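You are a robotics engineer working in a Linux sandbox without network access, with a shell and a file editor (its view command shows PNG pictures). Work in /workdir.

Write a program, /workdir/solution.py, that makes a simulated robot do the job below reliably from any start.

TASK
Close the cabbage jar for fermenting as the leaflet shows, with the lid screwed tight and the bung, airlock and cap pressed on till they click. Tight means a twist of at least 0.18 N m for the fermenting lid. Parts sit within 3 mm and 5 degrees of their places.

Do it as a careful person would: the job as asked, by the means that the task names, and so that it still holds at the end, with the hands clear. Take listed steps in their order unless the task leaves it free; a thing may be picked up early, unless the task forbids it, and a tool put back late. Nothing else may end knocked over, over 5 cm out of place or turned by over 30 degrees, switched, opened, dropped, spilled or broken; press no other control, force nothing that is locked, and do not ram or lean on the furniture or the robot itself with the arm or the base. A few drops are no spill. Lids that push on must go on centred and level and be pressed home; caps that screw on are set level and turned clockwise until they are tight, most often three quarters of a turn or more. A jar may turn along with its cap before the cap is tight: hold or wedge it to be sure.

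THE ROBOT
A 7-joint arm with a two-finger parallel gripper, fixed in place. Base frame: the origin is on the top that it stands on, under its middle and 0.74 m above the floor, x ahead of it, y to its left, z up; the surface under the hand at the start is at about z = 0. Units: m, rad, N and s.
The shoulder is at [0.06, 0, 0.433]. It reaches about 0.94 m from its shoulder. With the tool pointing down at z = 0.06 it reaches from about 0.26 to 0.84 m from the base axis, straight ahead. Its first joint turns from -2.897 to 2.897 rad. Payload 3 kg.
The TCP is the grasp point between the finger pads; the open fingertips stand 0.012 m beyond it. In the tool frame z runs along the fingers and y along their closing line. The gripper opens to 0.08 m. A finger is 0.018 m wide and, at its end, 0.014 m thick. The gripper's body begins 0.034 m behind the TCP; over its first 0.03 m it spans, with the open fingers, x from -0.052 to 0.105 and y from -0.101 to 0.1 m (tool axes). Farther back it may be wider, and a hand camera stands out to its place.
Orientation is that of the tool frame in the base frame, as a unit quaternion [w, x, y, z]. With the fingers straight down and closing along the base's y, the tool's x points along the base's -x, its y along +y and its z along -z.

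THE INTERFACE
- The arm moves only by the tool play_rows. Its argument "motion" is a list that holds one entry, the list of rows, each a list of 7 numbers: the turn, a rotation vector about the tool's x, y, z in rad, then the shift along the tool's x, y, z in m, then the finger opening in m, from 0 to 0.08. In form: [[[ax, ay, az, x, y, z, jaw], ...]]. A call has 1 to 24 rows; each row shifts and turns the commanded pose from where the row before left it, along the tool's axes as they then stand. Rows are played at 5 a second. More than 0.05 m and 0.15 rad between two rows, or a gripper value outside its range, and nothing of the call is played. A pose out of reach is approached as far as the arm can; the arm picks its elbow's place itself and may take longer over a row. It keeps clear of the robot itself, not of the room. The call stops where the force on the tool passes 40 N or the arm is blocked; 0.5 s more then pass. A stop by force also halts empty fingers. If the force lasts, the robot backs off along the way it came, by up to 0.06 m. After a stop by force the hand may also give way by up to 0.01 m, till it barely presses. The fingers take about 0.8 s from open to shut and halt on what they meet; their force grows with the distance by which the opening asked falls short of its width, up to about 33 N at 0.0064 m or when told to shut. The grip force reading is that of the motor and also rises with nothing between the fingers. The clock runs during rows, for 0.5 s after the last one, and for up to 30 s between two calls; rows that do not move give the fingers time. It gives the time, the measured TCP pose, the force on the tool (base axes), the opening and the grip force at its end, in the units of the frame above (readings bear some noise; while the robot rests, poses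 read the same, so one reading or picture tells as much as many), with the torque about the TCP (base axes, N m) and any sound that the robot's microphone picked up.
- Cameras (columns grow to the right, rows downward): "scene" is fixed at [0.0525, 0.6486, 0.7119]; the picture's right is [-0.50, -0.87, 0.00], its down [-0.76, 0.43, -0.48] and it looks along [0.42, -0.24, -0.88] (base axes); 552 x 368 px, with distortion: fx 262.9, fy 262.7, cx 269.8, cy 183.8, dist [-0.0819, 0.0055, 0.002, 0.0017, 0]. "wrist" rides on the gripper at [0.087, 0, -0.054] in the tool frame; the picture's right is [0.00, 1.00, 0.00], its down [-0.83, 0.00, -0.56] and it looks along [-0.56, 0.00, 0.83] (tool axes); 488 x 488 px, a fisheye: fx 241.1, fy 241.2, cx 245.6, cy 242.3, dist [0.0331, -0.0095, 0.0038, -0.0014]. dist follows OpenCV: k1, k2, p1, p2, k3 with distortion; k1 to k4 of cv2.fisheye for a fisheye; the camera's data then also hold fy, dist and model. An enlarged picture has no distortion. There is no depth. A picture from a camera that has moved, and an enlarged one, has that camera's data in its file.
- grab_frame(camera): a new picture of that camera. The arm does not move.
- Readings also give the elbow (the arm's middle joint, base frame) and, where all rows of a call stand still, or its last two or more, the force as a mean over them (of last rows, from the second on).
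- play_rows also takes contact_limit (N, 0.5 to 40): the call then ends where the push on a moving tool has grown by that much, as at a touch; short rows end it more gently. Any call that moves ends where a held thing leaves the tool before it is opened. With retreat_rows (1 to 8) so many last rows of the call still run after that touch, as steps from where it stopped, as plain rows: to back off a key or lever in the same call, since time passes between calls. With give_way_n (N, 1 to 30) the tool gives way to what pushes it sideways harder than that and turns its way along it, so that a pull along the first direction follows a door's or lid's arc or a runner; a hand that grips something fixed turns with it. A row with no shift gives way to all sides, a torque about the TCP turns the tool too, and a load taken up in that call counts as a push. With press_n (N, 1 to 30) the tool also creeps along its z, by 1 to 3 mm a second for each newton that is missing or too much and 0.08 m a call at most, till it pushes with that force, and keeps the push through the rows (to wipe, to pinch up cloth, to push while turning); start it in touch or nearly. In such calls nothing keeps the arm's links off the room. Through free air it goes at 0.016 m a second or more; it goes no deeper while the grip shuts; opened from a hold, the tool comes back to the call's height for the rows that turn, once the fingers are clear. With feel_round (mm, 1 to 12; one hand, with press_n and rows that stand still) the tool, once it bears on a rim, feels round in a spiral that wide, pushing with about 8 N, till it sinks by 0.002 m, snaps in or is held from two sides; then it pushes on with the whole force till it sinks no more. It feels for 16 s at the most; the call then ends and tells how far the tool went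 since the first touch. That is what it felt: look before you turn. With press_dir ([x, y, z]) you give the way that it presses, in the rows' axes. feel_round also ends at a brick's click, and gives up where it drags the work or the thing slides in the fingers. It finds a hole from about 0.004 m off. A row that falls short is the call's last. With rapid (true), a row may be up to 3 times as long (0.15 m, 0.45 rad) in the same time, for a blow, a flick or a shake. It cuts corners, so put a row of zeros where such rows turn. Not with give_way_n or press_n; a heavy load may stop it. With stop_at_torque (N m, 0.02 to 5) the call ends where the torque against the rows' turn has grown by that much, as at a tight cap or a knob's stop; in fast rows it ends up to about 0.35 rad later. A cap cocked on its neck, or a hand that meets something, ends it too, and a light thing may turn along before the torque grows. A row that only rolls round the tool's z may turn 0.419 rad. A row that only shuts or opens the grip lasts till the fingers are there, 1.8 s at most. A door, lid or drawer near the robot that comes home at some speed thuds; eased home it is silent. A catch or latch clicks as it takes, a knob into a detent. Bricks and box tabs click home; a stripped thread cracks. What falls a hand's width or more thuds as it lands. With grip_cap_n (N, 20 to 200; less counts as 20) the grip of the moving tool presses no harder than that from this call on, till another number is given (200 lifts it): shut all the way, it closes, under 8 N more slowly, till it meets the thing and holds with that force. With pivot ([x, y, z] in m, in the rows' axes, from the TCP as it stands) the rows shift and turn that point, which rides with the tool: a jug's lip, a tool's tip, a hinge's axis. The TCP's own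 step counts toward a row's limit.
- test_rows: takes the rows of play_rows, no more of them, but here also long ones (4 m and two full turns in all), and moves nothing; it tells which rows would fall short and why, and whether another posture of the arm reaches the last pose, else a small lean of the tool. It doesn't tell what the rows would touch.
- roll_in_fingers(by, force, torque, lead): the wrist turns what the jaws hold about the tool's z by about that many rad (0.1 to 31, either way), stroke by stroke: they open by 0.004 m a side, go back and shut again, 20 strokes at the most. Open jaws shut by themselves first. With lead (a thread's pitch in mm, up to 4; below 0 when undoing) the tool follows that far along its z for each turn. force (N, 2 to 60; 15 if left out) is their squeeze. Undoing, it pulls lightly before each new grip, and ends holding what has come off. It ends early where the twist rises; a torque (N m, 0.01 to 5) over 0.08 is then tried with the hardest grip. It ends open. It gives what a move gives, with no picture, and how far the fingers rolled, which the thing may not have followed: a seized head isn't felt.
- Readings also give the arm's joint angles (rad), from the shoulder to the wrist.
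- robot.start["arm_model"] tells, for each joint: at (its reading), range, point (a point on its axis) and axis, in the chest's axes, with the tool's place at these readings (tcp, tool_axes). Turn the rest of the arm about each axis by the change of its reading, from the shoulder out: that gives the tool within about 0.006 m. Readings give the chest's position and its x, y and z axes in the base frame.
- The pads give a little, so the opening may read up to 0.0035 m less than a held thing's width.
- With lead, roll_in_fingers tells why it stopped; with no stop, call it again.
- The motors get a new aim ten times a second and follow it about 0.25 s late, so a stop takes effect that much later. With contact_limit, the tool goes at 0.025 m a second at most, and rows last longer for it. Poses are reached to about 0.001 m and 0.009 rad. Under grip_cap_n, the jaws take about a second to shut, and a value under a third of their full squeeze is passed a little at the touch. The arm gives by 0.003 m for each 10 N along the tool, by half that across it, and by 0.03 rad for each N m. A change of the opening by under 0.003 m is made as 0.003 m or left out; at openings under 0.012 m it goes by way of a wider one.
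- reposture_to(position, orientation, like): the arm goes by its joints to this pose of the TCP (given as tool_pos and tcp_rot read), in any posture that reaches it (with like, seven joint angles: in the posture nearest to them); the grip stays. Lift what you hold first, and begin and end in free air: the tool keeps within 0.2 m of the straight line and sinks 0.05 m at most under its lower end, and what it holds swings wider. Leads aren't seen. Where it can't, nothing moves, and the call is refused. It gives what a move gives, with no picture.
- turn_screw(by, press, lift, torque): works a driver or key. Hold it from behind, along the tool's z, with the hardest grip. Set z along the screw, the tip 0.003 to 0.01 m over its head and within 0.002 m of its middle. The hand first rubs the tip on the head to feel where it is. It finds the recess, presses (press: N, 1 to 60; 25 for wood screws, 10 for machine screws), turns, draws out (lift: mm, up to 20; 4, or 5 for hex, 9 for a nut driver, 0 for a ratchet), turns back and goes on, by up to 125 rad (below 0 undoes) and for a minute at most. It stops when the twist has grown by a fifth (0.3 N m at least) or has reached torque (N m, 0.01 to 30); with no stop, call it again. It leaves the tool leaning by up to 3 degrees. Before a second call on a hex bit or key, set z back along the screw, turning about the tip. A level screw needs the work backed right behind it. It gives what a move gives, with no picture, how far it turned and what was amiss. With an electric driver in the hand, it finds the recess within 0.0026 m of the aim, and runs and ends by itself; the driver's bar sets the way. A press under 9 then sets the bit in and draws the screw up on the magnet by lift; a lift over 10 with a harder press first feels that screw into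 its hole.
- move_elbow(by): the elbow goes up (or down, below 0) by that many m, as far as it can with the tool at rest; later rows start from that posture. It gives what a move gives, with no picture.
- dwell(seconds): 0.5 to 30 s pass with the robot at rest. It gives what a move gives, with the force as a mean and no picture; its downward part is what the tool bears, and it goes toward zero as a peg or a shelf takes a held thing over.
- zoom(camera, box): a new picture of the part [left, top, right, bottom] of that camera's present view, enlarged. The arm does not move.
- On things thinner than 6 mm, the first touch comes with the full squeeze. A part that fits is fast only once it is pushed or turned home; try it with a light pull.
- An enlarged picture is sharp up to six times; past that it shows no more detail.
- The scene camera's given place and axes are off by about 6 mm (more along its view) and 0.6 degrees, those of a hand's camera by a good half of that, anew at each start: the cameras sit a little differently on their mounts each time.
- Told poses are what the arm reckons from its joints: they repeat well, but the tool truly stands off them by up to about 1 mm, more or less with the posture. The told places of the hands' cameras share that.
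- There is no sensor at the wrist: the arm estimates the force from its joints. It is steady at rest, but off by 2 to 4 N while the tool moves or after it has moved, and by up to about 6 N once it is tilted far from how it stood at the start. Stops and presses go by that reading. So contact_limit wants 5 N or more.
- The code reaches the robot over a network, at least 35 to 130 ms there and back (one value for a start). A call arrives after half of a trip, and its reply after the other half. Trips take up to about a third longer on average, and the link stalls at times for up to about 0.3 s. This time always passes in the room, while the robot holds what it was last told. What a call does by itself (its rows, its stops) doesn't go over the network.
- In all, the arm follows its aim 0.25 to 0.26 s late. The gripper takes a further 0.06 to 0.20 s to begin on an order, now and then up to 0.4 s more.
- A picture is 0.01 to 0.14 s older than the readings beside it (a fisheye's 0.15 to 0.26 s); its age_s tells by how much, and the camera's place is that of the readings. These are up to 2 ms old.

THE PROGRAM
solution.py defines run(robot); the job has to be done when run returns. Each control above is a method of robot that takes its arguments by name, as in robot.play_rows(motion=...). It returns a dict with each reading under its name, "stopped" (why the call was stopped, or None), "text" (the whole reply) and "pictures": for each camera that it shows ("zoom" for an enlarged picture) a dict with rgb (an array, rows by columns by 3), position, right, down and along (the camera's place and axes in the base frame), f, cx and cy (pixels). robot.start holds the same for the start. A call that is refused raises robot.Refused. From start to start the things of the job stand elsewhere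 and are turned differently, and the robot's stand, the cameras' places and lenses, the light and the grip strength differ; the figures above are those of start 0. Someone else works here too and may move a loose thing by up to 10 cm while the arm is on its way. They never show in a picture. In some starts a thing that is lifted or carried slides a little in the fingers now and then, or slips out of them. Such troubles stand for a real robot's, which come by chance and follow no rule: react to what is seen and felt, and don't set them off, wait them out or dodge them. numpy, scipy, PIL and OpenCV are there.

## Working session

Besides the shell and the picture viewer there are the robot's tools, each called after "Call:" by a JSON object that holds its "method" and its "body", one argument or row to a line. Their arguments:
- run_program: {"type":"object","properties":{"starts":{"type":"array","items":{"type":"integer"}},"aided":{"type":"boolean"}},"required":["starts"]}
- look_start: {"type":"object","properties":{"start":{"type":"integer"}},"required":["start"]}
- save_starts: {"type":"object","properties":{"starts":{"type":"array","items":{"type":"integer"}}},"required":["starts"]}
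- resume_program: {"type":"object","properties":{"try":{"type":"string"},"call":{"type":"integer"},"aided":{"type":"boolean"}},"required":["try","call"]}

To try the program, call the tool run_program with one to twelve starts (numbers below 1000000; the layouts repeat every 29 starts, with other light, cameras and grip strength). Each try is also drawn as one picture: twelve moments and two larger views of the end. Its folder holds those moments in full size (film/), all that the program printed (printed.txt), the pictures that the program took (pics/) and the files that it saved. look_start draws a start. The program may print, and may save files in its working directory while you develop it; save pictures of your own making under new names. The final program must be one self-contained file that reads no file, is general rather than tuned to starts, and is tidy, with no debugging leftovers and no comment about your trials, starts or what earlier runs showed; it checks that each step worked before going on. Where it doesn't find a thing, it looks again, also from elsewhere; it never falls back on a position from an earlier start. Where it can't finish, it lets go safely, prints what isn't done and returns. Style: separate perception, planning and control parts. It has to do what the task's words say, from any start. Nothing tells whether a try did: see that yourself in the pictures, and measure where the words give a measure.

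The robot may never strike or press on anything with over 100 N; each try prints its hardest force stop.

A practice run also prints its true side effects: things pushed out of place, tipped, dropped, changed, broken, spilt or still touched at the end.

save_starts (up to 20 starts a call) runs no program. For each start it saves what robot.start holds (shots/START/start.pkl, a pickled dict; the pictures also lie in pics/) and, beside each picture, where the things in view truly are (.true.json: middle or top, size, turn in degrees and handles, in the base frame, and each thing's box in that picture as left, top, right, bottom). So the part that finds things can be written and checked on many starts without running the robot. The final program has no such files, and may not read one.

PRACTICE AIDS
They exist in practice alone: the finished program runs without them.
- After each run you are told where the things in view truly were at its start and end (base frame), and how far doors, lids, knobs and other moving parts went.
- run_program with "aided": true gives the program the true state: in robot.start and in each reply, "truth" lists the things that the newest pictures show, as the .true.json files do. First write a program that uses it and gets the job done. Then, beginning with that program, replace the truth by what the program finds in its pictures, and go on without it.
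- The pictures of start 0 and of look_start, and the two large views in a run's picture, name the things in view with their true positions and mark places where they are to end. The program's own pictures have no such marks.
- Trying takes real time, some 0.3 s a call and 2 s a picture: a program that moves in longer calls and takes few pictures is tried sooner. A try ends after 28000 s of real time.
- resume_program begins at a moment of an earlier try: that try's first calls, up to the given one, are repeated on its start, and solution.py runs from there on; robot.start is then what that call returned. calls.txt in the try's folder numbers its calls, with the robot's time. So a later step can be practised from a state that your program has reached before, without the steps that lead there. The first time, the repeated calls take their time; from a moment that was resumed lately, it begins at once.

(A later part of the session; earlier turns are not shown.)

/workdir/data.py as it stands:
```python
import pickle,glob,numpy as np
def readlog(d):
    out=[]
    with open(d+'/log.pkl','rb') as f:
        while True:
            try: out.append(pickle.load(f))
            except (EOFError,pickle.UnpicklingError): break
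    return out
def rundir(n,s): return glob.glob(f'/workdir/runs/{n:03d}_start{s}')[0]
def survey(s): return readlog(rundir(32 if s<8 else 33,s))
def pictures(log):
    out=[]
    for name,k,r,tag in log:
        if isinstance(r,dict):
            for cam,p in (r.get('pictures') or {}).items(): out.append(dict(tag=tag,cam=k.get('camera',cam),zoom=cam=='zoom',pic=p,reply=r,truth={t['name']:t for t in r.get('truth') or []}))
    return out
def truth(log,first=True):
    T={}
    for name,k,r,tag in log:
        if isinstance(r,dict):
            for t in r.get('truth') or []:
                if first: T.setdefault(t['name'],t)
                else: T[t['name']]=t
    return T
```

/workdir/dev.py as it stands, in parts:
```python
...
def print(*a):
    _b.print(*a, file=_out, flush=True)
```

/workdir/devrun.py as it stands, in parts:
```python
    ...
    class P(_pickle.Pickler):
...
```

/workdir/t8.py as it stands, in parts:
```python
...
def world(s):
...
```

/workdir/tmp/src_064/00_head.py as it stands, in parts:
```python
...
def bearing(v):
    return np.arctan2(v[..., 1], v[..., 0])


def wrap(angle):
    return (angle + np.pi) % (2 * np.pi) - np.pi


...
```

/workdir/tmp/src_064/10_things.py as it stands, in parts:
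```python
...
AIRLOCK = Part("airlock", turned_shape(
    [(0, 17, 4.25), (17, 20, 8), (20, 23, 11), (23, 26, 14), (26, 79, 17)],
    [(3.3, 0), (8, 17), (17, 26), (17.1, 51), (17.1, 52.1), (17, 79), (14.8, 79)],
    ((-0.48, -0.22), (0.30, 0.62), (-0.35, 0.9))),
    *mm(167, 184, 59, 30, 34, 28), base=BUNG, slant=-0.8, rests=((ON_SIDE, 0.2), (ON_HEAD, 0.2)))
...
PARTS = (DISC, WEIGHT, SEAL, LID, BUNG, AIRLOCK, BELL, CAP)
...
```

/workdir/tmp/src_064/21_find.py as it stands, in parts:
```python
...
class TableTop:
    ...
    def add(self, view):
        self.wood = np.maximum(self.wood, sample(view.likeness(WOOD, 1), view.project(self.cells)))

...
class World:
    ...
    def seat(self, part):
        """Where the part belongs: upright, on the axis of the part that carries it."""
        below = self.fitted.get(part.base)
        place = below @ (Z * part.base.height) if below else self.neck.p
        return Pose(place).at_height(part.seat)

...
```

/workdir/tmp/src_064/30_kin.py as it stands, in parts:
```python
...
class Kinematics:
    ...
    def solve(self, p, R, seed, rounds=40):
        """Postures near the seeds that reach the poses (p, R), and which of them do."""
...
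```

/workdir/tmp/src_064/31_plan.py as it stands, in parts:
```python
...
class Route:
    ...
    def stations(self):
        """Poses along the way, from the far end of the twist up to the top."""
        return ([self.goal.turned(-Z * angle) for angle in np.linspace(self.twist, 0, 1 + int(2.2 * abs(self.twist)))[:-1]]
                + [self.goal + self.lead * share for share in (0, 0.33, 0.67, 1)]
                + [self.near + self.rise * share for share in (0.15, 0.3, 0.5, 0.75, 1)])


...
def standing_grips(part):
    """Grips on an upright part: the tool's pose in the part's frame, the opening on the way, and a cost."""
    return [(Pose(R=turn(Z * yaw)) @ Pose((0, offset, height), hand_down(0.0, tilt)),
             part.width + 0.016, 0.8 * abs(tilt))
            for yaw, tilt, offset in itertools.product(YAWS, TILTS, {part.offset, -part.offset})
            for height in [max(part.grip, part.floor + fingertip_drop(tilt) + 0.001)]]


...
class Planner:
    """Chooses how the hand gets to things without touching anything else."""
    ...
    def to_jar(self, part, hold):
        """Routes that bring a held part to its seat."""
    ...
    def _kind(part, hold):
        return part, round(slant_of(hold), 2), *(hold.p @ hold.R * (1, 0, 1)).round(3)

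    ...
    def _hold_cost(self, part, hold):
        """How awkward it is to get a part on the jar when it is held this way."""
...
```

Call:
{"method": "run_program", "body": {
  "starts": [37,31,38,39,40,41],
  "aided": true
}}

```text
start 37: the program ran to its end; ended at 797 s after 485 calls; force stops 0; side effects: none; picture: runs/065_start37/film.png
truly, at the start (base frame, m): follower disc middle [0.634, 0.487, 0.025], turned 135.0 degrees; stoneware weight middle [0.416, 0.346, 0.02], turned -142.0 degrees; rim seal middle [0.764, 0.454, 0.006], turned -159.0 degrees; airlock bell middle [0.563, 0.114, 0.016], turned -24.0 degrees; fermenting lid middle [0.671, 0.316, 0.021], turned -26.0 degrees; rubber bung middle [0.417, 0.066, 0.011], turned -96.0 degrees; airlock middle [0.329, 0.078, 0.017], turned -47.0 degrees; airlock cap middle [0.207, 0.182, 0.008], turned -115.0 degrees; cabbage jar middle [0.506, 0.216, 0.079], turned -135.0 degrees
truly, at the end (base frame, m): follower disc middle [0.506, 0.216, 0.119], turned -66.0 degrees; stoneware weight middle [0.506, 0.216, 0.119], turned 78.0 degrees; airlock bell middle [0.505, 0.216, 0.217], turned -8.0 degrees; fermenting lid middle [0.506, 0.216, 0.151], turned 157.0 degrees; rubber bung middle [0.506, 0.216, 0.173], turned -31.0 degrees; airlock middle [0.505, 0.216, 0.206], turned 16.0 degrees; airlock cap middle [0.505, 0.216, 0.243], turned 97.0 degrees; cabbage jar middle [0.506, 0.216, 0.079], turned -140.0 degrees; leaflet middle [0.805, 0.05, 0.133], turned -141.0 degrees
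follower disc: the follower disc does not sit right
follower disc: the follower disc does not sit right
follower disc: the follower disc does not sit right
The jar is closed.

start 31: the program ran to its end; ended at 618 s after 401 calls; force stops 0; side effects: none; picture: runs/065_start31/film.png
truly, at the start (base frame, m): follower disc middle [0.267, 0.198, 0.025], turned 116.0 degrees; stoneware weight middle [0.461, 0.13, 0.02], turned 91.0 degrees; rim seal middle [0.508, 0.396, 0.006], turned 141.0 degrees; airlock bell middle [0.236, 0.061, 0.016], turned 141.0 degrees; fermenting lid middle [0.684, 0.139, 0.021], turned 58.0 degrees; rubber bung middle [0.404, -0.094, 0.011], turned -161.0 degrees; airlock middle [0.449, -0.117, 0.017], turned 62.0 degrees; airlock cap middle [0.239, -0.223, 0.008], turned -160.0 degrees; leaflet middle [0.65, -0.168, 0.133], turned -130.0 degrees; cabbage jar middle [0.364, 0.004, 0.079], turned -135.0 degrees
truly, at the end (base frame, m): follower disc middle [0.364, 0.005, 0.119], turned 36.0 degrees; stoneware weight middle [0.364, 0.004, 0.119], turned -31.0 degrees; airlock bell middle [0.236, 0.061, 0.016], turned 141.0 degrees; fermenting lid middle [0.364, 0.004, 0.151], turned 91.0 degrees; rubber bung middle [0.364, 0.004, 0.175], turned -170.0 degrees; airlock middle [0.449, -0.117, 0.017], turned 62.0 degrees; airlock cap middle [0.239, -0.223, 0.008], turned -160.0 degrees; cabbage jar middle [0.364, 0.004, 0.079], turned -140.0 degrees; leaflet middle [0.65, -0.168, 0.133], turned -130.0 degrees
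bung: it slipped out of the fingers
bung: it slipped out of the fingers
bung: it slipped out of the fingers
bung: it slipped out of the fingers
bung: it slipped out of the fingers
Stopped: the bung could not be put on. Not done: bung, airlock, bell, cap.

start 38: the program ran to its end; ended at 654 s after 409 calls; force stops 0; side effects: none; picture: runs/065_start38/film.png
truly, at the start (base frame, m): follower disc middle [0.537, 0.37, 0.025], turned 4.0 degrees; stoneware weight middle [0.556, 0.212, 0.02], turned 117.0 degrees; rim seal middle [0.726, 0.454, 0.006], turned -74.0 degrees; airlock bell middle [0.229, 0.016, 0.016], turned 22.0 degrees; fermenting lid middle [0.39, 0.235, 0.021], turned -76.0 degrees; rubber bung middle [0.339, 0.125, 0.011], turned -20.0 degrees; airlock middle [0.277, -0.277, 0.017], turned -50.0 degrees; airlock cap middle [0.391, -0.118, 0.008], turned -115.0 degrees
truly, at the end (base frame, m): follower disc middle [0.434, 0.074, 0.119], turned 14.0 degrees; stoneware weight middle [0.435, 0.075, 0.119], turned 111.0 degrees; airlock bell middle [0.437, 0.075, 0.218], turned 51.0 degrees; fermenting lid middle [0.435, 0.074, 0.151], turned -12.0 degrees; rubber bung middle [0.435, 0.074, 0.174], turned 71.0 degrees; airlock middle [0.436, 0.074, 0.207], turned 6.0 degrees; airlock cap middle [0.437, 0.075, 0.243], turned -130.0 degrees; cabbage jar middle [0.435, 0.074, 0.079], turned -140.0 degrees; leaflet middle [0.666, 0.001, 0.133], turned -145.0 degrees
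bung: the fingers shut to 20 mm, which is not the bung
The jar is closed.

start 39: the program ran to its end; ended at 188 s after 105 calls; force stops 0; side effects: kr weight is still touched; picture: runs/065_start39/film.png
truly, at the start (base frame, m): follower disc middle [0.085, 0.274, 0.025], turned -23.0 degrees; stoneware weight middle [0.053, 0.55, 0.02], turned -54.0 degrees; rim seal middle [0.228, 0.403, 0.006], turned -101.0 degrees; airlock bell middle [0.351, -0.003, 0.016], turned -9.0 degrees; fermenting lid middle [0.388, 0.474, 0.021], turned -147.0 degrees; rubber bung middle [0.297, -0.067, 0.011], turned 152.0 degrees; airlock middle [0.139, -0.254, 0.017], turned -41.0 degrees; airlock cap middle [0.278, 0.01, 0.008], turned -118.0 degrees; leaflet middle [0.515, 0.165, 0.133], turned -98.0 degrees; cabbage jar middle [0.255, 0.16, 0.079], turned -90.0 degrees
truly, at the end (base frame, m): follower disc middle [0.255, 0.16, 0.12], turned -67.0 degrees; stoneware weight middle [0.268, 0.169, 0.188], turned -100.0 degrees; rim seal middle [0.228, 0.403, 0.006], turned -101.0 degrees; airlock bell middle [0.351, -0.003, 0.016], turned -9.0 degrees; fermenting lid middle [0.388, 0.474, 0.021], turned -147.0 degrees; rubber bung middle [0.297, -0.067, 0.011], turned 152.0 degrees; airlock middle [0.139, -0.254, 0.017], turned -41.0 degrees; airlock cap middle [0.278, 0.01, 0.008], turned -118.0 degrees; cabbage jar middle [0.255, 0.16, 0.079], turned -90.0 degrees; leaflet middle [0.515, 0.165, 0.133], turned -98.0 degrees; drying block middle [0.24, -0.17, 0.011], turned -90.0 degrees
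weight: the hand did not get where it was sent (out of reach)
weight: the hand did not get where it was sent (out of reach)
weight: the hand did not get where it was sent (out of reach)
Stopped: the weight could not be put on. Not done: weight, rim seal, lid, bung, airlock, bell, cap.
While letting go: the hand did not get where it was sent (out of reach)
While letting go: the hand did not get where it was sent (out of reach)

start 40: the program ran to its end; ended at 758 s after 465 calls; force stops 0; side effects: none; picture: runs/065_start40/film.png
truly, at the start (base frame, m): follower disc middle [0.892, 0.091, 0.025], turned 0.0 degrees; stoneware weight middle [0.655, -0.123, 0.02], turned -126.0 degrees; rim seal middle [0.617, 0.163, 0.006], turned 73.0 degrees; airlock bell middle [0.381, -0.05, 0.016], turned 82.0 degrees; fermenting lid middle [0.811, -0.059, 0.021], turned -142.0 degrees; rubber bung middle [0.472, 0.031, 0.011], turned -48.0 degrees; airlock middle [0.391, -0.195, 0.017], turned 26.0 degrees; airlock cap middle [0.316, -0.153, 0.008], turned 75.0 degrees; cabbage jar middle [0.51, -0.105, 0.079], turned -180.0 degrees
truly, at the end (base frame, m): follower disc middle [0.511, -0.104, 0.119], turned 10.0 degrees; stoneware weight middle [0.511, -0.104, 0.119], turned -148.0 degrees; airlock bell middle [0.511, -0.105, 0.217], turned 67.0 degrees; fermenting lid middle [0.51, -0.105, 0.151], turned -80.0 degrees; rubber bung middle [0.51, -0.105, 0.173], turned 102.0 degrees; airlock middle [0.51, -0.105, 0.206], turned 45.0 degrees; airlock cap middle [0.511, -0.104, 0.243], turned 75.0 degrees; cabbage jar middle [0.51, -0.105, 0.079], turned 175.0 degrees; leaflet middle [0.533, -0.386, 0.133], turned 167.0 degrees
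follower disc: the follower disc does not sit right
The jar is closed.

start 41: the program ran to its end; ended at 654 s after 400 calls; force stops 1, the hardest at 40 N; side effects: none; picture: runs/065_start41/film.png
truly, at the start (base frame, m): follower disc middle [0.436, 0.427, 0.025], turned 2.0 degrees; stoneware weight middle [0.676, 0.572, 0.02], turned -5.0 degrees; rim seal middle [0.694, 0.406, 0.006], turned -48.0 degrees; airlock bell middle [0.233, -0.124, 0.016], turned 81.0 degrees; fermenting lid middle [0.568, 0.301, 0.021], turned -117.0 degrees; rubber bung middle [0.307, 0.314, 0.011], turned 123.0 degrees; airlock middle [0.398, -0.05, 0.017], turned 146.0 degrees; airlock cap middle [0.275, 0.187, 0.008], turned 8.0 degrees; cabbage jar middle [0.435, 0.216, 0.079], turned -135.0 degrees
truly, at the end (base frame, m): follower disc middle [0.435, 0.216, 0.119], turned 11.0 degrees; stoneware weight middle [0.435, 0.216, 0.119], turned 140.0 degrees; airlock bell middle [0.435, 0.216, 0.217], turned 142.0 degrees; fermenting lid middle [0.435, 0.216, 0.151], turned 81.0 degrees; rubber bung middle [0.435, 0.216, 0.173], turned -96.0 degrees; airlock middle [0.435, 0.216, 0.206], turned 39.0 degrees; airlock cap middle [0.435, 0.216, 0.243], turned 98.0 degrees; cabbage jar middle [0.435, 0.216, 0.079], turned -140.0 degrees; leaflet middle [0.664, 0.108, 0.133], turned -134.0 degrees
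The jar is closed.
```

```bash
cd /workdir && cat part.sh; ./part.sh 065 31 bung "route|close look|clutter" | cut -c1-200 | head -90
```

```text
#!/bin/bash
# part.sh RUN START part [drop]
awk -v p="===== $3" 'index($0,"=====")>0{on=index($0,p)>0} on' runs/$(printf %03d $1)_start$2/dev.txt | grep -v -E "${4:-route|correction}" | sed 's/^  \. //' | cut -c1-${W:-150}awk: fatal: cannot open file `runs/053_start31/dev.txt' for reading: No such file or directory
```

```bash
cd /workdir && ./part.sh 065 39 weight "close look|clutter" | cut -c1-260 | head -60; tail -22 runs/065_start39/calls.txt | cut -c1-220
```

```text
84 156.5 s play_rows
85 157.3 s play_rows
86 162.7 s play_rows
87 168.4 s play_rows
88 169.6 s play_rows
89 171.0 s play_rows
90 172.4 s play_rows
91 174.6 s play_rows
92 175.7 s play_rows
93 176.7 s play_rows
94 177.9 s play_rows
95 178.7 s play_rows
96 180.1 s play_rows
97 180.9 s play_rows
98 182.3 s play_rows
99 183.1 s play_rows
100 183.9 s play_rows
101 185.2 s play_rows
102 186.0 s play_rows
103 186.8 s play_rows
104 187.6 s play_rows
105 188.4 s play_rowsawk: fatal: cannot open file `runs/053_start39/dev.txt' for reading: No such file or directory
```

```bash
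cd /workdir && W=200 ./part.sh 65 31 bung "route|close look|clutter|correction" | head -70
```

```text
194 ===== bung
206 gripped bung 0.0219 1.8 [0.0001 -0.0001 -0.0002]
214 in hand bung <e0.82 c0.96 s0.84> shift [0.51 0.27 1.92] turn [-0 0.92 0]
218 at mouth [0.59 -0.19 11.41] 0.007203
221 pressed 10 [-0.3 0.7 6.62] [-1.6, -0.1, 9.0] False
222 pressed 15 [-0.2 0.7 6.32] [-2.6, 0.3, 12.8] False
223 pressed 20 [-0.2 0.5 1.72] [-3.0, -0.2, 14.3] False
225 eased [-0.3 0.6 1.71] [1.0, -2.3, -2.2]
225 lowered [-0.11 0.41 1.71] [1.0, -2.3, -2.2] False
229 in hand bung <e0.67 c0.75 s1.00> shift [1.44 0.02 3.07] turn [0.2 -0.4 -0.07]
230 settled [-0.24 0.08 -0.09]
231 gripped again [-0.41 0.25 -0.14] 0.0234 0.4 [0.8, -0.5, 0.4]
232 turned -0.2 [0.11 -0.27 -0.04] [0.0, -0.2, 0.8] 1.6 False
233 turned -0.4 [0.16 0.08 0.06] [-1.2, -0.5, 0.5] 3.2 False
234 turned -0.6 [0.02 0.33 -0.04] [-0.2, -2.9, -0.1] 5 False
235 turned -0.8 [-0.01 0.26 -0.04] [-1.1, -3.5, 0.5] 4.4 False
236 turned -1 [0.17 0.59 -0.14] [-2.1, -3.7, 0.7] 3 False
237 turned -1.2 [0.37 0.52 -0.04] [-2.1, -3.8, 0.1] 3.6 False
238 turned -1.4 [0.28 0.54 -0.04] [-2.0, -4.2, 1.8] 5 False
239 turned -1.6 [0.31 0.78 -0.04] [-0.6, -4.1, 1.2] 4.4 False
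240 turned -1.8 [-0.15 0.82 0.06] [0.2, -4.6, 1.6] 2.2 False
244 in hand bung <e0.65 c0.74 s1.00> shift [0.94 -0.59 2.66] turn [-0.58 0.94 0.2]
245 settled [-0.19 -0.31 0.04]
246 gripped again [-0.28 -0.24 0.18] 0.0243 10.8 [1.3, -1.2, 0.0]
247 turned -0.2 [0.22 0.41 -0.18] [0.2, -1.6, 1.3] 2.8 False
bung: it slipped out of the fingers
257 on jar bung <e0.65 c0.97 s1.00> (0.0 0.0 1.1 | 0.2 0.4 57.3)
265 gripped bung 0.0235 6.3 [0.0007 0.0001 0]
269 in hand bung <e0.82 c0.82 s1.00> shift [1.03 0.24 1.86] turn [0.09 0.85 -0]
274 settled [-0.16 0.22 0.05]
275 gripped again [-0.26 -0.17 -0.15] 0.0237 0.9 [0.8, -0.8, 0.9]
276 turned -0.2 [0.25 -0.06 0.05] [0.3, 0.1, 0.9] 2.6 False
277 turned -0.4 [0.17 -0.14 0.25] [2.8, -0.4, 0.6] 4.7 False
278 turned -0.6 [0.12 -0.24 0.35] [3.6, 0.3, 0.3] 4.2 False
bung: it slipped out of the fingers
288 on jar bung <e0.89 c1.00 s1.00> (-0.1 -0.1 1.1 | -0.9 0.5 57.3)
296 gripped bung 0.0233 4.9 [0.0001 -0.0008 0.0004]
300 in hand bung <e0.77 c0.78 s1.00> shift [0.41 0.15 1.73] turn [0.23 0.34 -0]
305 settled [-0.13 0.26 0.06]
306 gripped again [-0.03 0.08 -0.03] 0.0236 1.5 [1.0, -2.4, 1.4]
307 turned -0.2 [-0.48 -0.35 0.34] [1.6, -5.9, 0.5] 2.8 False
308 turned -0.4 [0.25 0.21 0.33] [1.6, -4.4, 0.5] 4.3 False
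309 turned -0.6 [0.5 -0.15 0.44] [2.6, 0.9, 0.4] 3.8 False
bung: it slipped out of the fingers
319 on jar bung <e0.77 c0.98 s1.00> (-0.3 0.1 1.6 | -0.0 0.6 57.3)
327 gripped bung 0.0232 3.9 [-0.0001 0 0.0002]
331 in hand bung <e0.72 c0.83 s1.00> shift [-0.29 0.22 2.82] turn [0.11 -1.23 0]
332 settled [0.18 -0.06 -0.02]
333 gripped again [0.27 -0.08 -0.02] 0.0234 0.8 [0.7, -0.4, 2.2]
334 turned -0.2 [-0.28 -0.09 -0.09] [-0.8, -1.1, 0.5] 3.1 False
335 turned -0.4 [0.15 -0.39 0.02] [-1.1, -2.0, 1.2] 4.5 False
336 turned -0.6 [-0.3 -0.11 0.12] [-0.2, -4.1, 0.7] 3.7 False
bung: it slipped out of the fingers
346 on jar bung <e0.61 c0.99 s1.00> (-0.1 0.1 1.5 | -0.5 0.7 57.3)
354 gripped bung 0.0231 3.8 [-0.0006 0.0005 -0.0001]
358 in hand bung <e0.66 c0.79 s1.00> shift [0.66 -0.18 2.29] turn [0.54 -0.13 0]
359 settled [0.38 0.02 -0.21]
360 gripped again [0.34 -0.12 -0.21] 0.0233 0.4 [-0.5, -1.1, 1.6]
361 turned -0.2 [-0.24 -0.67 -0.09] [-0.8, -0.7, 1.0] 3.8 False
362 turned -0.4 [-0.48 -0.39 -0.29] [-2.3, -2.1, 1.4] 5.1 False
363 turned -0.6 [-0.59 -0.62 -0.49] [-2.5, -2.4, 1.5] 3.7 False
bung: it slipped out of the fingers
373 on jar bung <e0.88 c0.98 s1.00> (-0.0 -0.2 1.2 | -0.3 0.8 57.3)
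381 gripped bung 0.0232 4.7 [-0.0003 -0.0007 -0.0005]
385 in hand bung <e0.66 c0.78 s1.00> shift [-0.57 0.27 1.96] turn [-0.11 -0.7 -0]
387 settled [-0.36 0.25 0.06]
388 gripped again [-0.58 -0.2 0.15] 0.0233 0 [-0.1, 0.1, 1.7]
389 turned -0.2 [-0.22 0.32 -0.35] [-1.3, -0.2, 0.3] 3.1 False
390 turned -0.4 [-0.28 0.13 -0.45] [0.2, 0.5, 0.7] 4.7 False
391 turned -0.6 [-0.32 -0.27 -0.55] [-3.3, -0.3, 1.6] 3.7 False
```

```bash
cd /workdir && W=260 ./part.sh 65 39 weight "close look|clutter" | head -60; cat lg.py
```

```text
61 ===== weight
61 route [cost 1.80 goal [ 54. 547.  44.] yaw 90 tilt -11 tw 0.0 direct q [ 1.6  0.2  0.   2.   0.   1.1 -3.1]]
69 correction 0.001908 0 0.05
73 gripped weight 0.0272 39.6 [-0.0006 -0.0005 -0.0008]
75 route [cost 0.84 goal [255. 159. 144.] yaw 45 tilt -11 tw 0.0 direct q [ 0.7 -0.6  0.   2.8 -0.   1.2 -3.2]]
81 in hand weight <e0.93 c0.54 s0.85> shift [-0.19 0.28 -1.17] turn [-0.1 -0.51 0.02]
85 at mouth [-0.02 -0.24 50.42] 0.007929
88 lowered [-0.22 -0.24 3.82] [0.9, -0.6, -1.7] False
89 lowered [-0.22 -0.24 3.82] [0.9, -0.5, -1.7] False
weight: the hand did not get where it was sent (out of reach)
weight: the hand did not get where it was sent (out of reach)
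weight: the hand did not get where it was sent (out of reach)
weight: the hand did not get where it was sent (out of reach)
weight: the hand did not get where it was sent (out of reach)
weight: the hand did not get where it was sent (out of reach)
Stopped: the weight could not be put on. Not done: weight, rim seal, lid, bung, airlock, bell, cap.
While letting go: the hand did not get where it was sent (out of reach)
While letting go: the hand did not get where it was sent (out of reach)
105 cpu 37.08
import sys,numpy as np
from data import *
log=readlog(rundir(int(sys.argv[1]),sys.argv[2]))
for spec in sys.argv[3:]:
    lo,hi=map(int,(spec+'-'+spec).split('-')[:2])
    for i in range(lo,min(hi+1,len(log))):
        n,k,r,t=log[i]; kk={a:(np.round(b,3).tolist() if isinstance(b,list) else b) for a,b in k.items() if a not in('motion','orientation','press_dir')}
        if 'motion' in k: m=np.array(k['motion'][0]); kk['rows']=len(m); kk['sum']=np.round(m[:,:6].sum(0),4).tolist(); kk['jaw']=round(m[-1,6],4)
        if not isinstance(r,dict): print(i,n,kk,r); continue
        print(i,n,kk,'->',*[r.get(a) for a in('tool_pos','opening','wrist_force','torque','heard','stopped') if r.get(a) is not None], np.round(r['joint angles'],2) if 'joint angles' in r and '-q' in sys.argv[0:1]+[__import__('os').environ.get('Q','')] else '', r['text'][:200] if n=='test_rows' else '')
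```

```bash
cd /workdir && Q=-q python lg.py 65 39 80-105 | cut -c1-300; python lg.py 65 39 90 >/dev/null; python - <<'EOF'
from data import *
log=readlog(rundir(65,'39'))
for i in (86,87,90,91,92): print(i, log[i][2]['text'][:700]); print()
EOF
```

```text
80 dwell {'seconds': 0.5} -> [0.256, 0.1597, 0.2071] 0.0272 [0.7, -0.3, -3.5] [0.01, 0.06, -0.14] [ 1.34 -0.34 -0.82  3.03 -0.51  0.61 -2.89] 
81 zoom {'camera': 'wrist', 'box': [144, 191, 344, 391]} ->  
82 play_rows {'rows': 1, 'sum': [-0.002, 0.0057, -0.0041, 0.0002, -0.0008, 0.0059], 'jaw': np.float64(0.0)} -> [0.2542, 0.1597, 0.2012] 0.0272 [0.7, -0.4, -3.4] [0.06, 0.13, -0.11] [ 1.44 -0.34 -0.93  3.03 -0.58  0.6  -2.85] 
83 play_rows {'rows': 1, 'sum': [-0.0, 0.0, -0.0, 0.0011, 0.0005, 0.0028], 'jaw': np.float64(0.0)} -> [0.2552, 0.1602, 0.1986] 0.0272 [0.2, -0.8, -3.1] [0.15, 0.02, -0.15] [ 1.45 -0.32 -0.94  3.03 -0.56  0.58 -2.86] 
84 play_rows {'rows': 1, 'sum': [0.0001, 0.0002, 0.0008, 0.0004, 0.0001, 0.0032], 'jaw': np.float64(0.0)} -> [0.2547, 0.159, 0.1944] 0.0272 [0.3, -1.4, -3.2] [0.2, 0.06, -0.1] [ 1.46 -0.3  -0.95  3.03 -0.56  0.56 -2.87] 
85 play_rows {'rows': 1, 'sum': [-0.0, 0.0, -0.0, 0.0007, -0.0002, 0.002], 'jaw': np.float64(0.0)} -> [0.2549, 0.1595, 0.1927] 0.0272 [1.0, -0.7, -3.0] [0.14, 0.1, -0.14] [ 1.47 -0.28 -0.96  3.03 -0.55  0.54 -2.87] 
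86 play_rows {'contact_limit': 6, 'rows': 24, 'sum': [-0.0004, 0.0009, -0.0008, 0.0047, 0.0001, 0.0233], 'jaw': np.float64(0.0)} -> [0.2547, 0.1595, 0.1686] 0.0272 [0.6, -0.3, -1.1] [0.04, 0.02, -0.05] [ 1.65 -0.12 -1.08  3.03 -0.39  0.39 -2.98] 
87 play_rows {'contact_limit': 6, 'rows': 24, 'sum': [-0.0004, 0.0009, -0.0008, 0.0047, 0.0001, 0.0233], 'jaw': np.float64(0.0)} -> [0.2547, 0.1595, 0.1461] 0.0272 [1.0, -0.6, -1.7] [0.1, -0.02, 0.07] [ 2.82 -0.1  -2.26  3.01 -0.43  0.28 -2.95] 
88 play_rows {'contact_limit': 6, 'rows': 3, 'sum': [-0.0001, 0.0001, -0.0001, 0.0006, 0.0, 0.0029], 'jaw': np.float64(0.0)} -> [0.2547, 0.1595, 0.1461] 0.0272 [0.9, -0.6, -1.7] [0.11, -0.02, 0.07] [ 2.82 -0.1  -2.26  3.01 -0.43  0.28 -2.95] 
89 play_rows {'contact_limit': 6, 'rows': 4, 'sum': [-0.0, 0.0, -0.0, 0.0011, 0.0, 0.0037], 'jaw': np.float64(0.0)} -> [0.2547, 0.1595, 0.1461] 0.0272 [0.9, -0.5, -1.7] [0.1, -0.02, 0.07] [ 2.82 -0.1  -2.26  3.01 -0.43  0.28 -2.95] 
90 play_rows {'rows': 4, 'sum': [0.0, 0.0, 0.0, -0.0012, -0.0, -0.0059], 'jaw': np.float64(0.0)} -> [0.2547, 0.1594, 0.1517] 0.0272 [0.6, -0.7, -2.5] [0.04, -0.02, 0.01] [ 2.65 -0.06 -2.05  3.02 -0.3   0.3  -3.03] 
91 play_rows {'rows': 4, 'sum': [-0.0007, 0.002, 0.0008, -0.0107, -0.0003, -0.0535], 'jaw': np.float64(0.0)} -> [0.2552, 0.1603, 0.1849] 0.0272 [1.9, -0.2, -1.7] [0.08, 0.15, -0.02] [ 2.87  0.3  -1.96  3.02  0.62  0.52 -3.64] 
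92 play_rows {'rows': 4, 'sum': [0.0, 0.0, 0.0, -0.0012, -0.0, -0.0059], 'jaw': np.float64(0.0)} -> [0.2561, 0.1608, 0.1862] 0.0272 [2.1, -0.8, -2.0] [0.1, 0.17, -0.07] [ 2.88  0.3  -1.96  3.02  0.62  0.52 -3.64] 
93 play_rows {'rows': 2, 'sum': [0.0, 0.0, 0.0, -0.0048, -0.0003, -0.0195], 'jaw': np.float64(0.0)} -> [0.2571, 0.1607, 0.1882] 0.0272 [2.2, -0.5, -1.8] [0.04, 0.2, -0.05] [ 2.87  0.32 -1.95  3.01  0.62  0.55 -3.64] 
94 play_rows {'rows': 4, 'sum': [0.0, 0.0, 0.0, -0.0012, 0.0, -0.0059], 'jaw': np.float64(0.0)} -> [0.2581, 0.1617, 0.1896] 0.0272 [1.8, 0.0, -2.1] [-0.03, 0.15, 0.01] [ 2.87  0.32 -1.95  3.01  0.63  0.56 -3.64] 
95 play_rows {'rows': 2, 'sum': [0.0, 0.0, 0.0, -0.0047, 0.0, -0.0161], 'jaw': np.float64(0.0)} -> [0.258, 0.1624, 0.1903] 0.0272 [1.7, 0.0, -2.2] [-0.07, 0.09, 0.01] [ 2.87  0.33 -1.96  3.01  0.63  0.56 -3.64] 
96 play_rows {'rows': 4, 'sum': [0.0, 0.0, 0.0, -0.0012, 0.0, -0.0059], 'jaw': np.float64(0.0)} -> [0.2594, 0.1626, 0.1931] 0.0272 [0.8, -0.2, -1.9] [-0.05, 0.06, 0.08] [ 2.88  0.35 -1.95  3.    0.62  0.58 -3.63] 
97 play_rows {'rows': 1, 'sum': [0.0101, 0.0065, -0.0029, -0.0038, -0.0007, -0.0127], 'jaw': np.float64(0.0)} -> [0.2599, 0.1635, 0.1938] 0.0272 [1.0, 0.0, -2.1] [-0.05, 0.07, 0.08] [ 2.88  0.35 -1.95  3.    0.62  0.59 -3.63] 
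98 play_rows {'rows': 4, 'sum': [0.0, 0.0, 0.0, -0.0012, 0.0001, -0.0059], 'jaw': np.float64(0.0)} -> [0.261, 0.1641, 0.1966] 0.0272 [0.9, 0.1, -1.2] [-0.06, 0.05, 0.1] [ 2.86  0.37 -1.94  2.99  0.63  0.62 -3.63] 
99 play_rows {'rows': 1, 'sum': [0.0006, 0.0072, -0.0082, -0.0032, -0.0002, -0.0092], 'jaw': np.float64(0.0)} -> [0.2615, 0.1648, 0.1973] 0.0272 [0.9, -0.1, -1.2] [-0.08, 0.02, 0.07] [ 2.86  0.37 -1.94  2.99  0.63  0.62 -3.63] 
100 play_rows {'rows': 7, 'sum': [0.0, 0.0, 0.0, 0.0049, 0.0055, -0.18], 'jaw': np.float64(0.0)} -> [0.2624, 0.1652, 0.1996] 0.0272 [0.8, -0.3, -0.8] [0.01, 0.01, 0.09] [ 2.87  0.39 -1.95  2.98  0.64  0.64 -3.64] 
101 play_rows {'rows': 4, 'sum': [0.0, 0.0, 0.0, -0.0013, 0.0001, -0.0059], 'jaw': np.float64(0.0)} -> [0.2641, 0.1669, 0.2025] 0.0272 [0.9, -0.4, -1.8] [0.05, 0.05, 0.01] [ 2.87  0.4  -1.95  2.97  0.62  0.66 -3.63] 
102 play_rows {'rows': 1, 'sum': [0.0026, 0.0098, 0.0006, -0.0032, 0.0001, -0.0031], 'jaw': np.float64(0.0)} -> [0.2645, 0.1663, 0.2029] 0.0272 [1.0, -0.1, -1.9] [-0.05, 0.08, 0.02] [ 2.87  0.4  -1.95  2.97  0.62  0.66 -3.63] 
103 play_rows {'rows': 6, 'sum': [0.0, 0.0, 0.0, 0.0029, 0.0048, -0.1725], 'jaw': np.float64(0.0)} -> [0.2652, 0.1678, 0.2055] 0.0272 [0.8, -0.2, -1.9] [-0.01, 0.06, 0.0] [ 2.86  0.42 -1.94  2.97  0.64  0.68 -3.64] 
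104 play_rows {'rows': 6, 'sum': [0.0, 0.0, 0.0, 0.0005, 0.005, -0.171], 'jaw': np.float64(0.0)} -> [0.2668, 0.169, 0.2079] 0.0272 [0.9, -0.2, -2.3] [0.01, 0.07, 0.05] [ 2.86  0.43 -1.95  2.96  0.64  0.7  -3.64] 
105 play_rows {'rows': 6, 'sum': [0.0, 0.0, 0.0, -0.0011, 0.0051, -0.1682], 'jaw': np.float64(0.0)} -> [0.2683, 0.1691, 0.2109] 0.0272 [0.9, -0.3, -2.2] [0.02, 0.08, 0.08] [ 2.87  0.44 -1.96  2.96  0.64  0.71 -3.65] 
86 time: 162.7
tool_pos: [0.2547, 0.1595, 0.1686]
tcp_rot: [0.036, 0.919, 0.382, -0.091]
wrist_force: [0.6, -0.3, -1.1]
torque: [0.04, 0.02, -0.05]
opening: 0.0272
grasp_force: 40.0
joint angles: [1.649, -0.119, -1.082, 3.032, -0.386, 0.386, -2.978]
elbow: [0.1331, 0.0069, 0.751]
joints allow a turn about the tool's z of: [5.061, -0.698]
chest position: [-0.0, 0.0001, 0.4331]
chest axes: [[1.0, 0.0, 0.0], [0.0, 1.0, 0.0], [0.0, 0.0, 1.0]]

87 time: 168.4
tool_pos: [0.2547, 0.1595, 0.1461]
tcp_rot: [0.036, 0.919, 0.383, -0.091]
wrist_force: [1.0, -0.6, -1.7]
torque: [0.1, -0.02, 0.07]
opening: 0.0272
grasp_force: 39.8
joint angles: [2.822, -0.099, -2.265, 3.011, -0.426, 0.284, -2.946]
elbow: [0.1591, 0.0341, 0.7419]
joints allow a turn about the tool's z of: [4.887, 0.0]
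chest position: [-0.0, 0.0001, 0.4331]
chest axes: [[1.0, 0.0, 0.0], [0.0, 1.0, 0.0], [0.0, 0.0, 1.0]]

90 time: 172.4
tool_pos: [0.2547, 0.1594, 0.1517]
tcp_rot: [0.036, 0.918, 0.383, -0.092]
wrist_force: [0.6, -0.7, -2.5]
torque: [0.04, -0.02, 0.01]
opening: 0.0272
grasp_force: 40.6
joint angles: [2.646, -0.059, -2.047, 3.023, -0.298, 0.297, -3.033]
elbow: [0.1452, 0.038, 0.7461]
joints allow a turn about the tool's z of: [5.061, -0.349]
chest position: [-0.0, 0.0001, 0.4331]
chest axes: [[1.0, 0.0, 0.0], [0.0, 1.0, 0.0], [0.0, 0.0, 1.0]]

91 time: 174.6
tool_pos: [0.2552, 0.1603, 0.1849]
tcp_rot: [0.037, 0.919, 0.383, -0.089]
wrist_force: [1.9, -0.2, -1.7]
torque: [0.08, 0.15, -0.02]
opening: 0.0272
grasp_force: 39.9
joint angles: [2.873, 0.295, -1.955, 3.021, 0.618, 0.517, -3.637]
elbow: [0.02, 0.09, 0.7441]
out of reach, approached as far as the arm can: row 3 (row 3: joint 1, 4, 7 at its end (1 is at the shoulder); short by 0.008 m and 0.0 rad)
joints allow a turn about the tool's z of: [1.396, 0.0]
chest position: [-0.0001, 0.0001, 0.4331]
chest axes: [[1.0, 0.0, 0.0001], [0.0, 1.0, 0.0], [-0.0001, 0.0, 1.0]]

92 time: 175.7
tool_pos: [0.2561, 0.1608, 0.1862]
tcp_rot: [0.037, 0.919, 0.383, -0.089]
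wrist_force: [2.1, -0.8, -2.0]
torque: [0.1, 0.17, -0.07]
opening: 0.0272
grasp_force: 40.0
joint angles: [2.875, 0.302, -1.958, 3.018, 0.62, 0.525, -3.639]
elbow: [0.0181, 0.0909, 0.744]
out of reach, approached as far as the arm can: row 3 (row 3: joint 1, 4, 7 at its end (1 is at the shoulder); short by 0.003 m and 0.0 rad)
joints allow a turn about the tool's z of: [1.396, 0.0]
chest position: [-0.0, 0.0001, 0.4331]
chest axes: [[1.0, 0.0, 0.0], [0.0, 1.0, 0.0], [0.0, 0.0, 1.0]]
```

```bash
cd /workdir && cat > t53.py <<'EOF'
import sys,glob,numpy as np
from data import *
for run in map(int,sys.argv[1:]):
  for d in sorted(glob.glob(f'runs/{run:03d}_start*')):
    try: log=readlog(d)
    except Exception as e: continue
    seg=[]
    for i,(n,k,r,t) in enumerate(log):
        if isinstance(r,dict) and 'joint angles' in r:
            q=np.array(r['joint angles'])
            bad=q[3]>2.99 or abs(q[2])>0.9 or 'out of reach' in r['text']
            if bad: seg.append((i,q,r['tool_pos'],'out of reach' in r['text']))
            elif seg:
                Q=np.array([s[1] for s in seg]); j=abs(Q[:,2]).argmax()
                print(d[5:],f'{seg[0][0]}-{seg[-1][0]}','q3max %.2f'%Q[j,2],'q2 %.2f..%.2f'%(Q[:,1].min(),Q[:,1].max()),'q4 %.2f'%Q[:,3].max(),'q1 %.2f'%Q[j,0],np.round(seg[j][2],2),'OOR'*any(s[3] for s in seg)); seg=[]
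EOF
python t53.py 55 56 59 60 61 62 63 64 65 2>&1 | head -90
```

```text
056_start6 27-29 q3max -1.20 q2 -0.56..-0.56 q4 2.52 q1 1.61 [0.46 0.17 0.34] 
056_start9 392-396 q3max 1.54 q2 0.54..0.56 q4 2.24 q1 -0.82 [0.47 0.32 0.34] 
056_start9 400-402 q3max -1.45 q2 -0.55..-0.53 q4 2.35 q1 1.58 [0.55 0.04 0.34] 
056_start9 406-408 q3max 1.54 q2 0.54..0.56 q4 2.23 q1 -0.81 [0.47 0.32 0.34] 
059_start10 71-89 q3max -1.17 q2 -1.31..-1.10 q4 2.69 q1 2.10 [0.35 0.24 0.37] 
059_start10 128-146 q3max -1.16 q2 -1.20..-1.07 q4 2.69 q1 2.06 [0.35 0.24 0.37] 
059_start10 174-192 q3max -1.18 q2 -1.30..-1.11 q4 2.69 q1 2.11 [0.35 0.24 0.37] 
059_start10 220-238 q3max -1.18 q2 -1.31..-1.11 q4 2.69 q1 2.10 [0.34 0.24 0.37] 
059_start12 320-334 q3max 2.49 q2 -0.90..-0.33 q4 2.91 q1 -2.42 [ 0.23 -0.12  0.03] 
063_start10 17-24 q3max 0.04 q2 -0.83..-0.83 q4 3.02 q1 0.64 [0.27 0.17 0.34] 
063_start10 60-72 q3max -1.04 q2 -0.43..0.14 q4 3.04 q1 1.51 [0.25 0.16 0.21] 
063_start10 74-78 q3max 0.04 q2 -0.82..-0.82 q4 3.02 q1 0.66 [0.27 0.17 0.34] 
063_start10 96-108 q3max -0.87 q2 -0.36..0.10 q4 3.04 q1 1.47 [0.25 0.16 0.17] 
063_start10 110-114 q3max 0.03 q2 -0.82..-0.82 q4 3.02 q1 0.66 [0.27 0.17 0.34] 
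063_start10 142-152 q3max 2.33 q2 -0.24..-0.07 q4 3.04 q1 -1.28 [0.26 0.2  0.16] 
063_start10 154-158 q3max 0.04 q2 -0.82..-0.82 q4 3.02 q1 0.66 [0.27 0.17 0.34] 
063_start10 177-244 q3max -1.48 q2 -0.56..-0.16 q4 3.05 q1 1.82 [0.26 0.16 0.17] OOR
063_start10 246-250 q3max 0.03 q2 -0.82..-0.82 q4 3.02 q1 0.66 [0.27 0.17 0.34] 
063_start10 255-257 q3max -0.04 q2 -0.28..-0.10 q4 3.00 q1 0.78 [0.25 0.16 0.22] 
063_start10 260-263 q3max -0.07 q2 -0.07..-0.07 q4 3.02 q1 0.73 [0.26 0.16 0.17] 
063_start10 266-266 q3max 0.00 q2 -0.07..-0.07 q4 2.99 q1 0.71 [0.26 0.16 0.17] 
063_start10 274-274 q3max -0.02 q2 -0.26..-0.26 q4 2.99 q1 0.66 [0.26 0.16 0.22] 
063_start10 276-280 q3max 0.04 q2 -0.82..-0.82 q4 3.02 q1 0.66 [0.27 0.17 0.34] 
063_start10 299-328 q3max 0.97 q2 -0.44..-0.23 q4 3.03 q1 -0.17 [0.26 0.16 0.19] 
063_start10 330-334 q3max 0.04 q2 -0.82..-0.82 q4 3.02 q1 0.65 [0.27 0.17 0.34] 
063_start10 406-410 q3max 0.03 q2 -0.82..-0.82 q4 3.02 q1 0.67 [0.27 0.17 0.34] 
063_start10 429-438 q3max -0.51 q2 -0.69..-0.56 q4 3.03 q1 1.09 [0.26 0.16 0.26] 
063_start10 440-444 q3max 0.04 q2 -0.83..-0.82 q4 3.02 q1 0.66 [0.27 0.17 0.34] 
063_start2 30-30 q3max 0.02 q2 0.19..0.19 q4 2.99 q1 0.76 [0.27 0.2  0.13] 
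063_start2 42-50 q3max -0.02 q2 -0.26..0.03 q4 3.03 q1 0.03 [0.37 0.   0.21] 
063_start2 54-54 q3max -0.08 q2 -0.17..-0.17 q4 3.03 q1 0.08 [0.36 0.   0.21] 
063_start2 78-86 q3max -0.01 q2 -0.27..0.02 q4 3.02 q1 0.02 [0.37 0.   0.23] 
063_start2 90-90 q3max -0.00 q2 -0.16..-0.16 q4 3.02 q1 0.02 [0.36 0.   0.21] 
063_start2 173-197 q3max 0.18 q2 -0.27..0.02 q4 3.03 q1 -0.18 [0.36 0.   0.17] 
063_start2 345-355 q3max -0.01 q2 -0.46..-0.25 q4 3.03 q1 0.02 [0.36 0.   0.27] 
063_start2 367-375 q3max 2.58 q2 -0.78..-0.26 q4 2.98 q1 -1.77 [0.23 0.06 0.04] 
063_start2 416-428 q3max -0.01 q2 -0.47..-0.36 q4 3.02 q1 0.02 [0.37 0.   0.25] 
063_start9 325-326 q3max 0.13 q2 0.13..0.34 q4 3.03 q1 -0.05 [0.25 0.01 0.09] 
064_start33 297-299 q3max 0.11 q2 0.24..0.46 q4 3.01 q1 0.25 [0.27 0.08 0.07] 
064_start33 305-305 q3max 0.11 q2 0.45..0.45 q4 2.99 q1 0.23 [0.27 0.08 0.07] 
064_start33 367-369 q3max -0.05 q2 0.23..0.42 q4 3.00 q1 0.25 [0.34 0.06 0.13] 
064_start33 375-375 q3max -0.05 q2 0.41..0.41 q4 3.00 q1 0.26 [0.32 0.06 0.09] 
064_start35 30-30 q3max 0.18 q2 0.12..0.12 q4 3.00 q1 0.23 [0.29 0.1  0.13] 
064_start36 426-426 q3max -0.01 q2 0.27..0.27 q4 2.99 q1 -0.80 [ 0.24 -0.2   0.11] 
065_start31 30-30 q3max 0.01 q2 0.19..0.19 q4 3.00 q1 0.76 [0.27 0.2  0.13] 
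065_start31 42-50 q3max -0.06 q2 -0.27..0.03 q4 3.02 q1 0.07 [0.36 0.   0.19] 
065_start31 54-54 q3max -0.07 q2 -0.16..-0.16 q4 3.02 q1 0.08 [0.36 0.   0.2 ] 
065_start31 78-86 q3max -0.03 q2 -0.27..0.02 q4 3.03 q1 0.04 [0.37 0.   0.23] 
065_start31 90-90 q3max -0.03 q2 -0.16..-0.16 q4 3.02 q1 0.04 [0.36 0.   0.2 ] 
065_start31 164-187 q3max 0.17 q2 -0.27..0.02 q4 3.02 q1 -0.16 [0.36 0.   0.17] 
065_start31 260-281 q3max 0.24 q2 -0.35..-0.08 q4 3.03 q1 -0.20 [0.36 0.   0.19] 
065_start31 291-312 q3max 0.47 q2 -0.36..-0.09 q4 3.03 q1 -0.40 [0.36 0.   0.19] 
065_start31 322-339 q3max 0.27 q2 -0.36..-0.08 q4 3.03 q1 -0.23 [0.36 0.   0.19] 
065_start31 349-366 q3max 0.30 q2 -0.35..-0.08 q4 3.04 q1 -0.26 [0.36 0.   0.19] 
065_start31 376-394 q3max 0.32 q2 -0.35..-0.08 q4 3.03 q1 -0.28 [0.36 0.   0.19] 
065_start38 342-342 q3max -0.07 q2 0.14..0.14 q4 3.02 q1 0.14 [0.26 0.01 0.12] 
065_start39 47-47 q3max -0.03 q2 -0.18..-0.18 q4 2.99 q1 0.72 [0.25 0.16 0.2 ] 
065_start39 56-60 q3max 0.04 q2 -0.82..-0.82 q4 3.02 q1 0.65 [0.27 0.17 0.34] 
065_start40 399-401 q3max -0.05 q2 0.18..0.38 q4 3.02 q1 -0.03 [ 0.32 -0.02  0.13] 
065_start40 407-407 q3max -0.02 q2 0.38..0.38 q4 3.01 q1 -0.06 [ 0.3  -0.02  0.09] 
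065_start41 333-337 q3max -0.09 q2 0.14..0.47 q4 3.03 q1 -0.52 [ 0.26 -0.14  0.13] 
065_start41 341-341 q3max -0.06 q2 0.35..0.35 q4 3.02 q1 -0.56 [ 0.24 -0.13  0.09] 
```

```bash
cd /workdir && cat > t54.py <<'EOF'
from t8 import *
s=int(sys.argv[1]); w,k=world(s); P=Planner(k,w)
def path(route):
    q=route.posture; out=[]
    for pose in route.stations()[::-1]:
        q,ok=k.solve(pose.p,pose.R,q); q=q[0]; out.append(q)
    return np.array(out)
for p in PARTS:
    if p is not AIRLOCK:
      seen=set()
      for hold,_,c in standing_grips(p):
        kind=P._kind(p,hold)
        if kind in seen or abs(kind[1])>0.45: continue
        seen.add(kind)
        r=next(P.to_jar(p,hold),None)
        if r is None: print(p.name,kind[1],'none'); continue
        Q=path(r); 
        print(p.name,kind[1],'cost %.2f hold %.2f'%(r.cost,P._hold_cost(p,hold)),'q4 %.2f'%Q[:,3].max(),'q2 %.2f..%.2f'%(Q[:,1].min(),Q[:,1].max()),'q3 %.2f'%abs(Q[:,2]).max(),'tw %.1f'%r.twist, 'yaw %.0f'%np.degrees(wrap(bearing(r.goal.R[:,0])-bearing(w.holder.p-k.foot))))
    del w.loose[p]; w.fitted[p]=w.seat(p)
print(k.high[3]-k.EXTRA_BEND)
EOF
python t54.py 10
```

```text
follower disc 0.0 none
follower disc 0.1 none
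follower disc -0.1 none
follower disc 0.2 cost 0.88 hold 1.24 q4 3.06 q2 -0.58..0.10 q3 0.06 tw 0.0 yaw -159
follower disc -0.2 cost 0.84 hold 1.22 q4 3.05 q2 -0.58..0.10 q3 0.02 tw 0.0 yaw 6
follower disc 0.3 cost 0.66 hold 1.53 q4 2.99 q2 -0.58..0.11 q3 0.02 tw 0.0 yaw -159
follower disc -0.3 cost 0.64 hold 1.52 q4 2.99 q2 -0.58..0.11 q3 0.01 tw 0.0 yaw 6
follower disc 0.4 none
follower disc -0.4 none
weight 0.0 none
weight 0.1 none
weight -0.1 none
weight 0.2 cost 0.89 hold 1.24 q4 3.06 q2 -0.58..0.07 q3 0.06 tw 0.0 yaw -159
weight -0.2 cost 0.84 hold 1.22 q4 3.05 q2 -0.58..0.07 q3 0.02 tw 0.0 yaw 6
weight 0.3 cost 0.66 hold 1.53 q4 2.99 q2 -0.58..0.08 q3 0.02 tw 0.0 yaw -159
weight -0.3 cost 0.64 hold 1.52 q4 2.99 q2 -0.58..0.08 q3 0.00 tw 0.0 yaw 6
weight 0.4 none
weight -0.4 none
rim seal 0.0 cost 0.82 hold 0.41 q4 3.05 q2 -0.51..0.07 q3 0.00 tw 0.0 yaw -84
rim seal 0.1 cost 0.74 hold 0.77 q4 3.03 q2 -0.52..0.07 q3 0.09 tw 0.0 yaw -99
rim seal -0.1 cost 0.74 hold 0.77 q4 3.02 q2 -0.52..0.06 q3 0.08 tw 0.0 yaw -69
rim seal 0.2 cost 0.65 hold 1.12 q4 2.99 q2 -0.53..0.05 q3 0.06 tw 0.0 yaw -129
rim seal -0.2 cost 0.65 hold 1.12 q4 2.98 q2 -0.53..0.05 q3 0.06 tw 0.0 yaw -54
rim seal 0.3 cost 0.57 hold 1.49 q4 2.94 q2 -0.54..0.05 q3 0.01 tw 0.0 yaw -144
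rim seal -0.3 cost 0.57 hold 1.49 q4 2.94 q2 -0.54..0.05 q3 0.01 tw 0.0 yaw -39
rim seal 0.4 cost 0.53 hold 1.87 q4 2.89 q2 -0.53..0.07 q3 0.03 tw 0.0 yaw -159
rim seal -0.4 cost 0.53 hold 1.87 q4 2.89 q2 -0.53..0.06 q3 0.02 tw 0.0 yaw -9
lid 0.0 none
lid 0.1 none
lid -0.1 none
lid 0.2 cost 0.88 hold 1.24 q4 3.06 q2 -0.58..-0.08 q3 0.05 tw 1.0 yaw -159
lid -0.2 cost 0.88 hold 1.24 q4 3.06 q2 -0.58..-0.08 q3 0.05 tw 1.0 yaw 21
lid 0.3 cost 0.72 hold 1.56 q4 3.02 q2 -0.58..-0.05 q3 0.04 tw 1.6 yaw -144
lid -0.3 cost 0.97 hold 1.69 q4 3.02 q2 -0.48..-0.05 q3 0.08 tw 1.6 yaw 36
lid 0.4 cost 0.64 hold 1.92 q4 2.97 q2 -0.57..-0.01 q3 0.09 tw 1.6 yaw -144
lid -0.4 cost 0.68 hold 1.94 q4 2.99 q2 -0.57..-0.01 q3 0.08 tw 1.6 yaw 21
lid 0.0 none
bung 0.0 none
bung 0.1 none
bung -0.1 none
bung 0.2 cost 0.97 hold 1.28 q4 3.08 q2 -0.55..-0.17 q3 0.02 tw -0.9 yaw 141
bung -0.2 cost 0.88 hold 1.24 q4 3.06 q2 -0.56..-0.18 q3 0.02 tw -0.9 yaw -24
bung 0.3 cost 0.82 hold 1.61 q4 3.04 q2 -0.55..-0.14 q3 0.07 tw -1.8 yaw 126
bung -0.3 cost 0.88 hold 1.64 q4 3.05 q2 -0.55..-0.14 q3 0.19 tw -1.8 yaw -54
bung 0.4 cost 0.70 hold 1.95 q4 3.00 q2 -0.55..-0.09 q3 0.09 tw -1.8 yaw 141
bung -0.4 cost 0.71 hold 1.96 q4 2.99 q2 -0.55..-0.09 q3 0.14 tw -1.8 yaw -54
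bell 0.0 none
bell 0.1 none
bell -0.1 none
bell 0.2 cost 0.76 hold 1.18 q4 3.04 q2 -0.62..-0.50 q3 0.00 tw 0.0 yaw -174
bell -0.2 cost 0.76 hold 1.18 q4 3.04 q2 -0.62..-0.50 q3 0.00 tw 0.0 yaw 6
bell 0.3 cost 0.61 hold 1.50 q4 2.97 q2 -0.57..-0.43 q3 0.00 tw 0.0 yaw -174
bell -0.3 cost 0.61 hold 1.50 q4 2.97 q2 -0.57..-0.43 q3 0.00 tw 0.0 yaw 6
bell 0.4 cost 0.53 hold 1.86 q4 2.90 q2 -0.56..-0.35 q3 0.01 tw 0.0 yaw -174
bell -0.4 cost 0.53 hold 1.86 q4 2.90 q2 -0.56..-0.35 q3 0.01 tw 0.0 yaw 6
cap 0.0 none
cap 0.1 none
cap -0.1 none
cap 0.2 cost 0.79 hold 1.19 q4 3.04 q2 -0.57..-0.46 q3 0.00 tw 0.0 yaw -174
cap -0.2 cost 0.79 hold 1.19 q4 3.04 q2 -0.57..-0.46 q3 0.00 tw 0.0 yaw 6
cap 0.3 cost 0.61 hold 1.51 q4 2.97 q2 -0.54..-0.40 q3 0.00 tw 0.0 yaw -174
cap -0.3 cost 0.61 hold 1.51 q4 2.97 q2 -0.54..-0.40 q3 0.00 tw 0.0 yaw 6
cap 0.4 cost 0.53 hold 1.87 q4 2.91 q2 -0.53..-0.32 q3 0.01 tw 0.0 yaw -174
cap -0.4 cost 0.53 hold 1.87 q4 2.91 q2 -0.53..-0.32 q3 0.01 tw 0.0 yaw 6
3.03687
```

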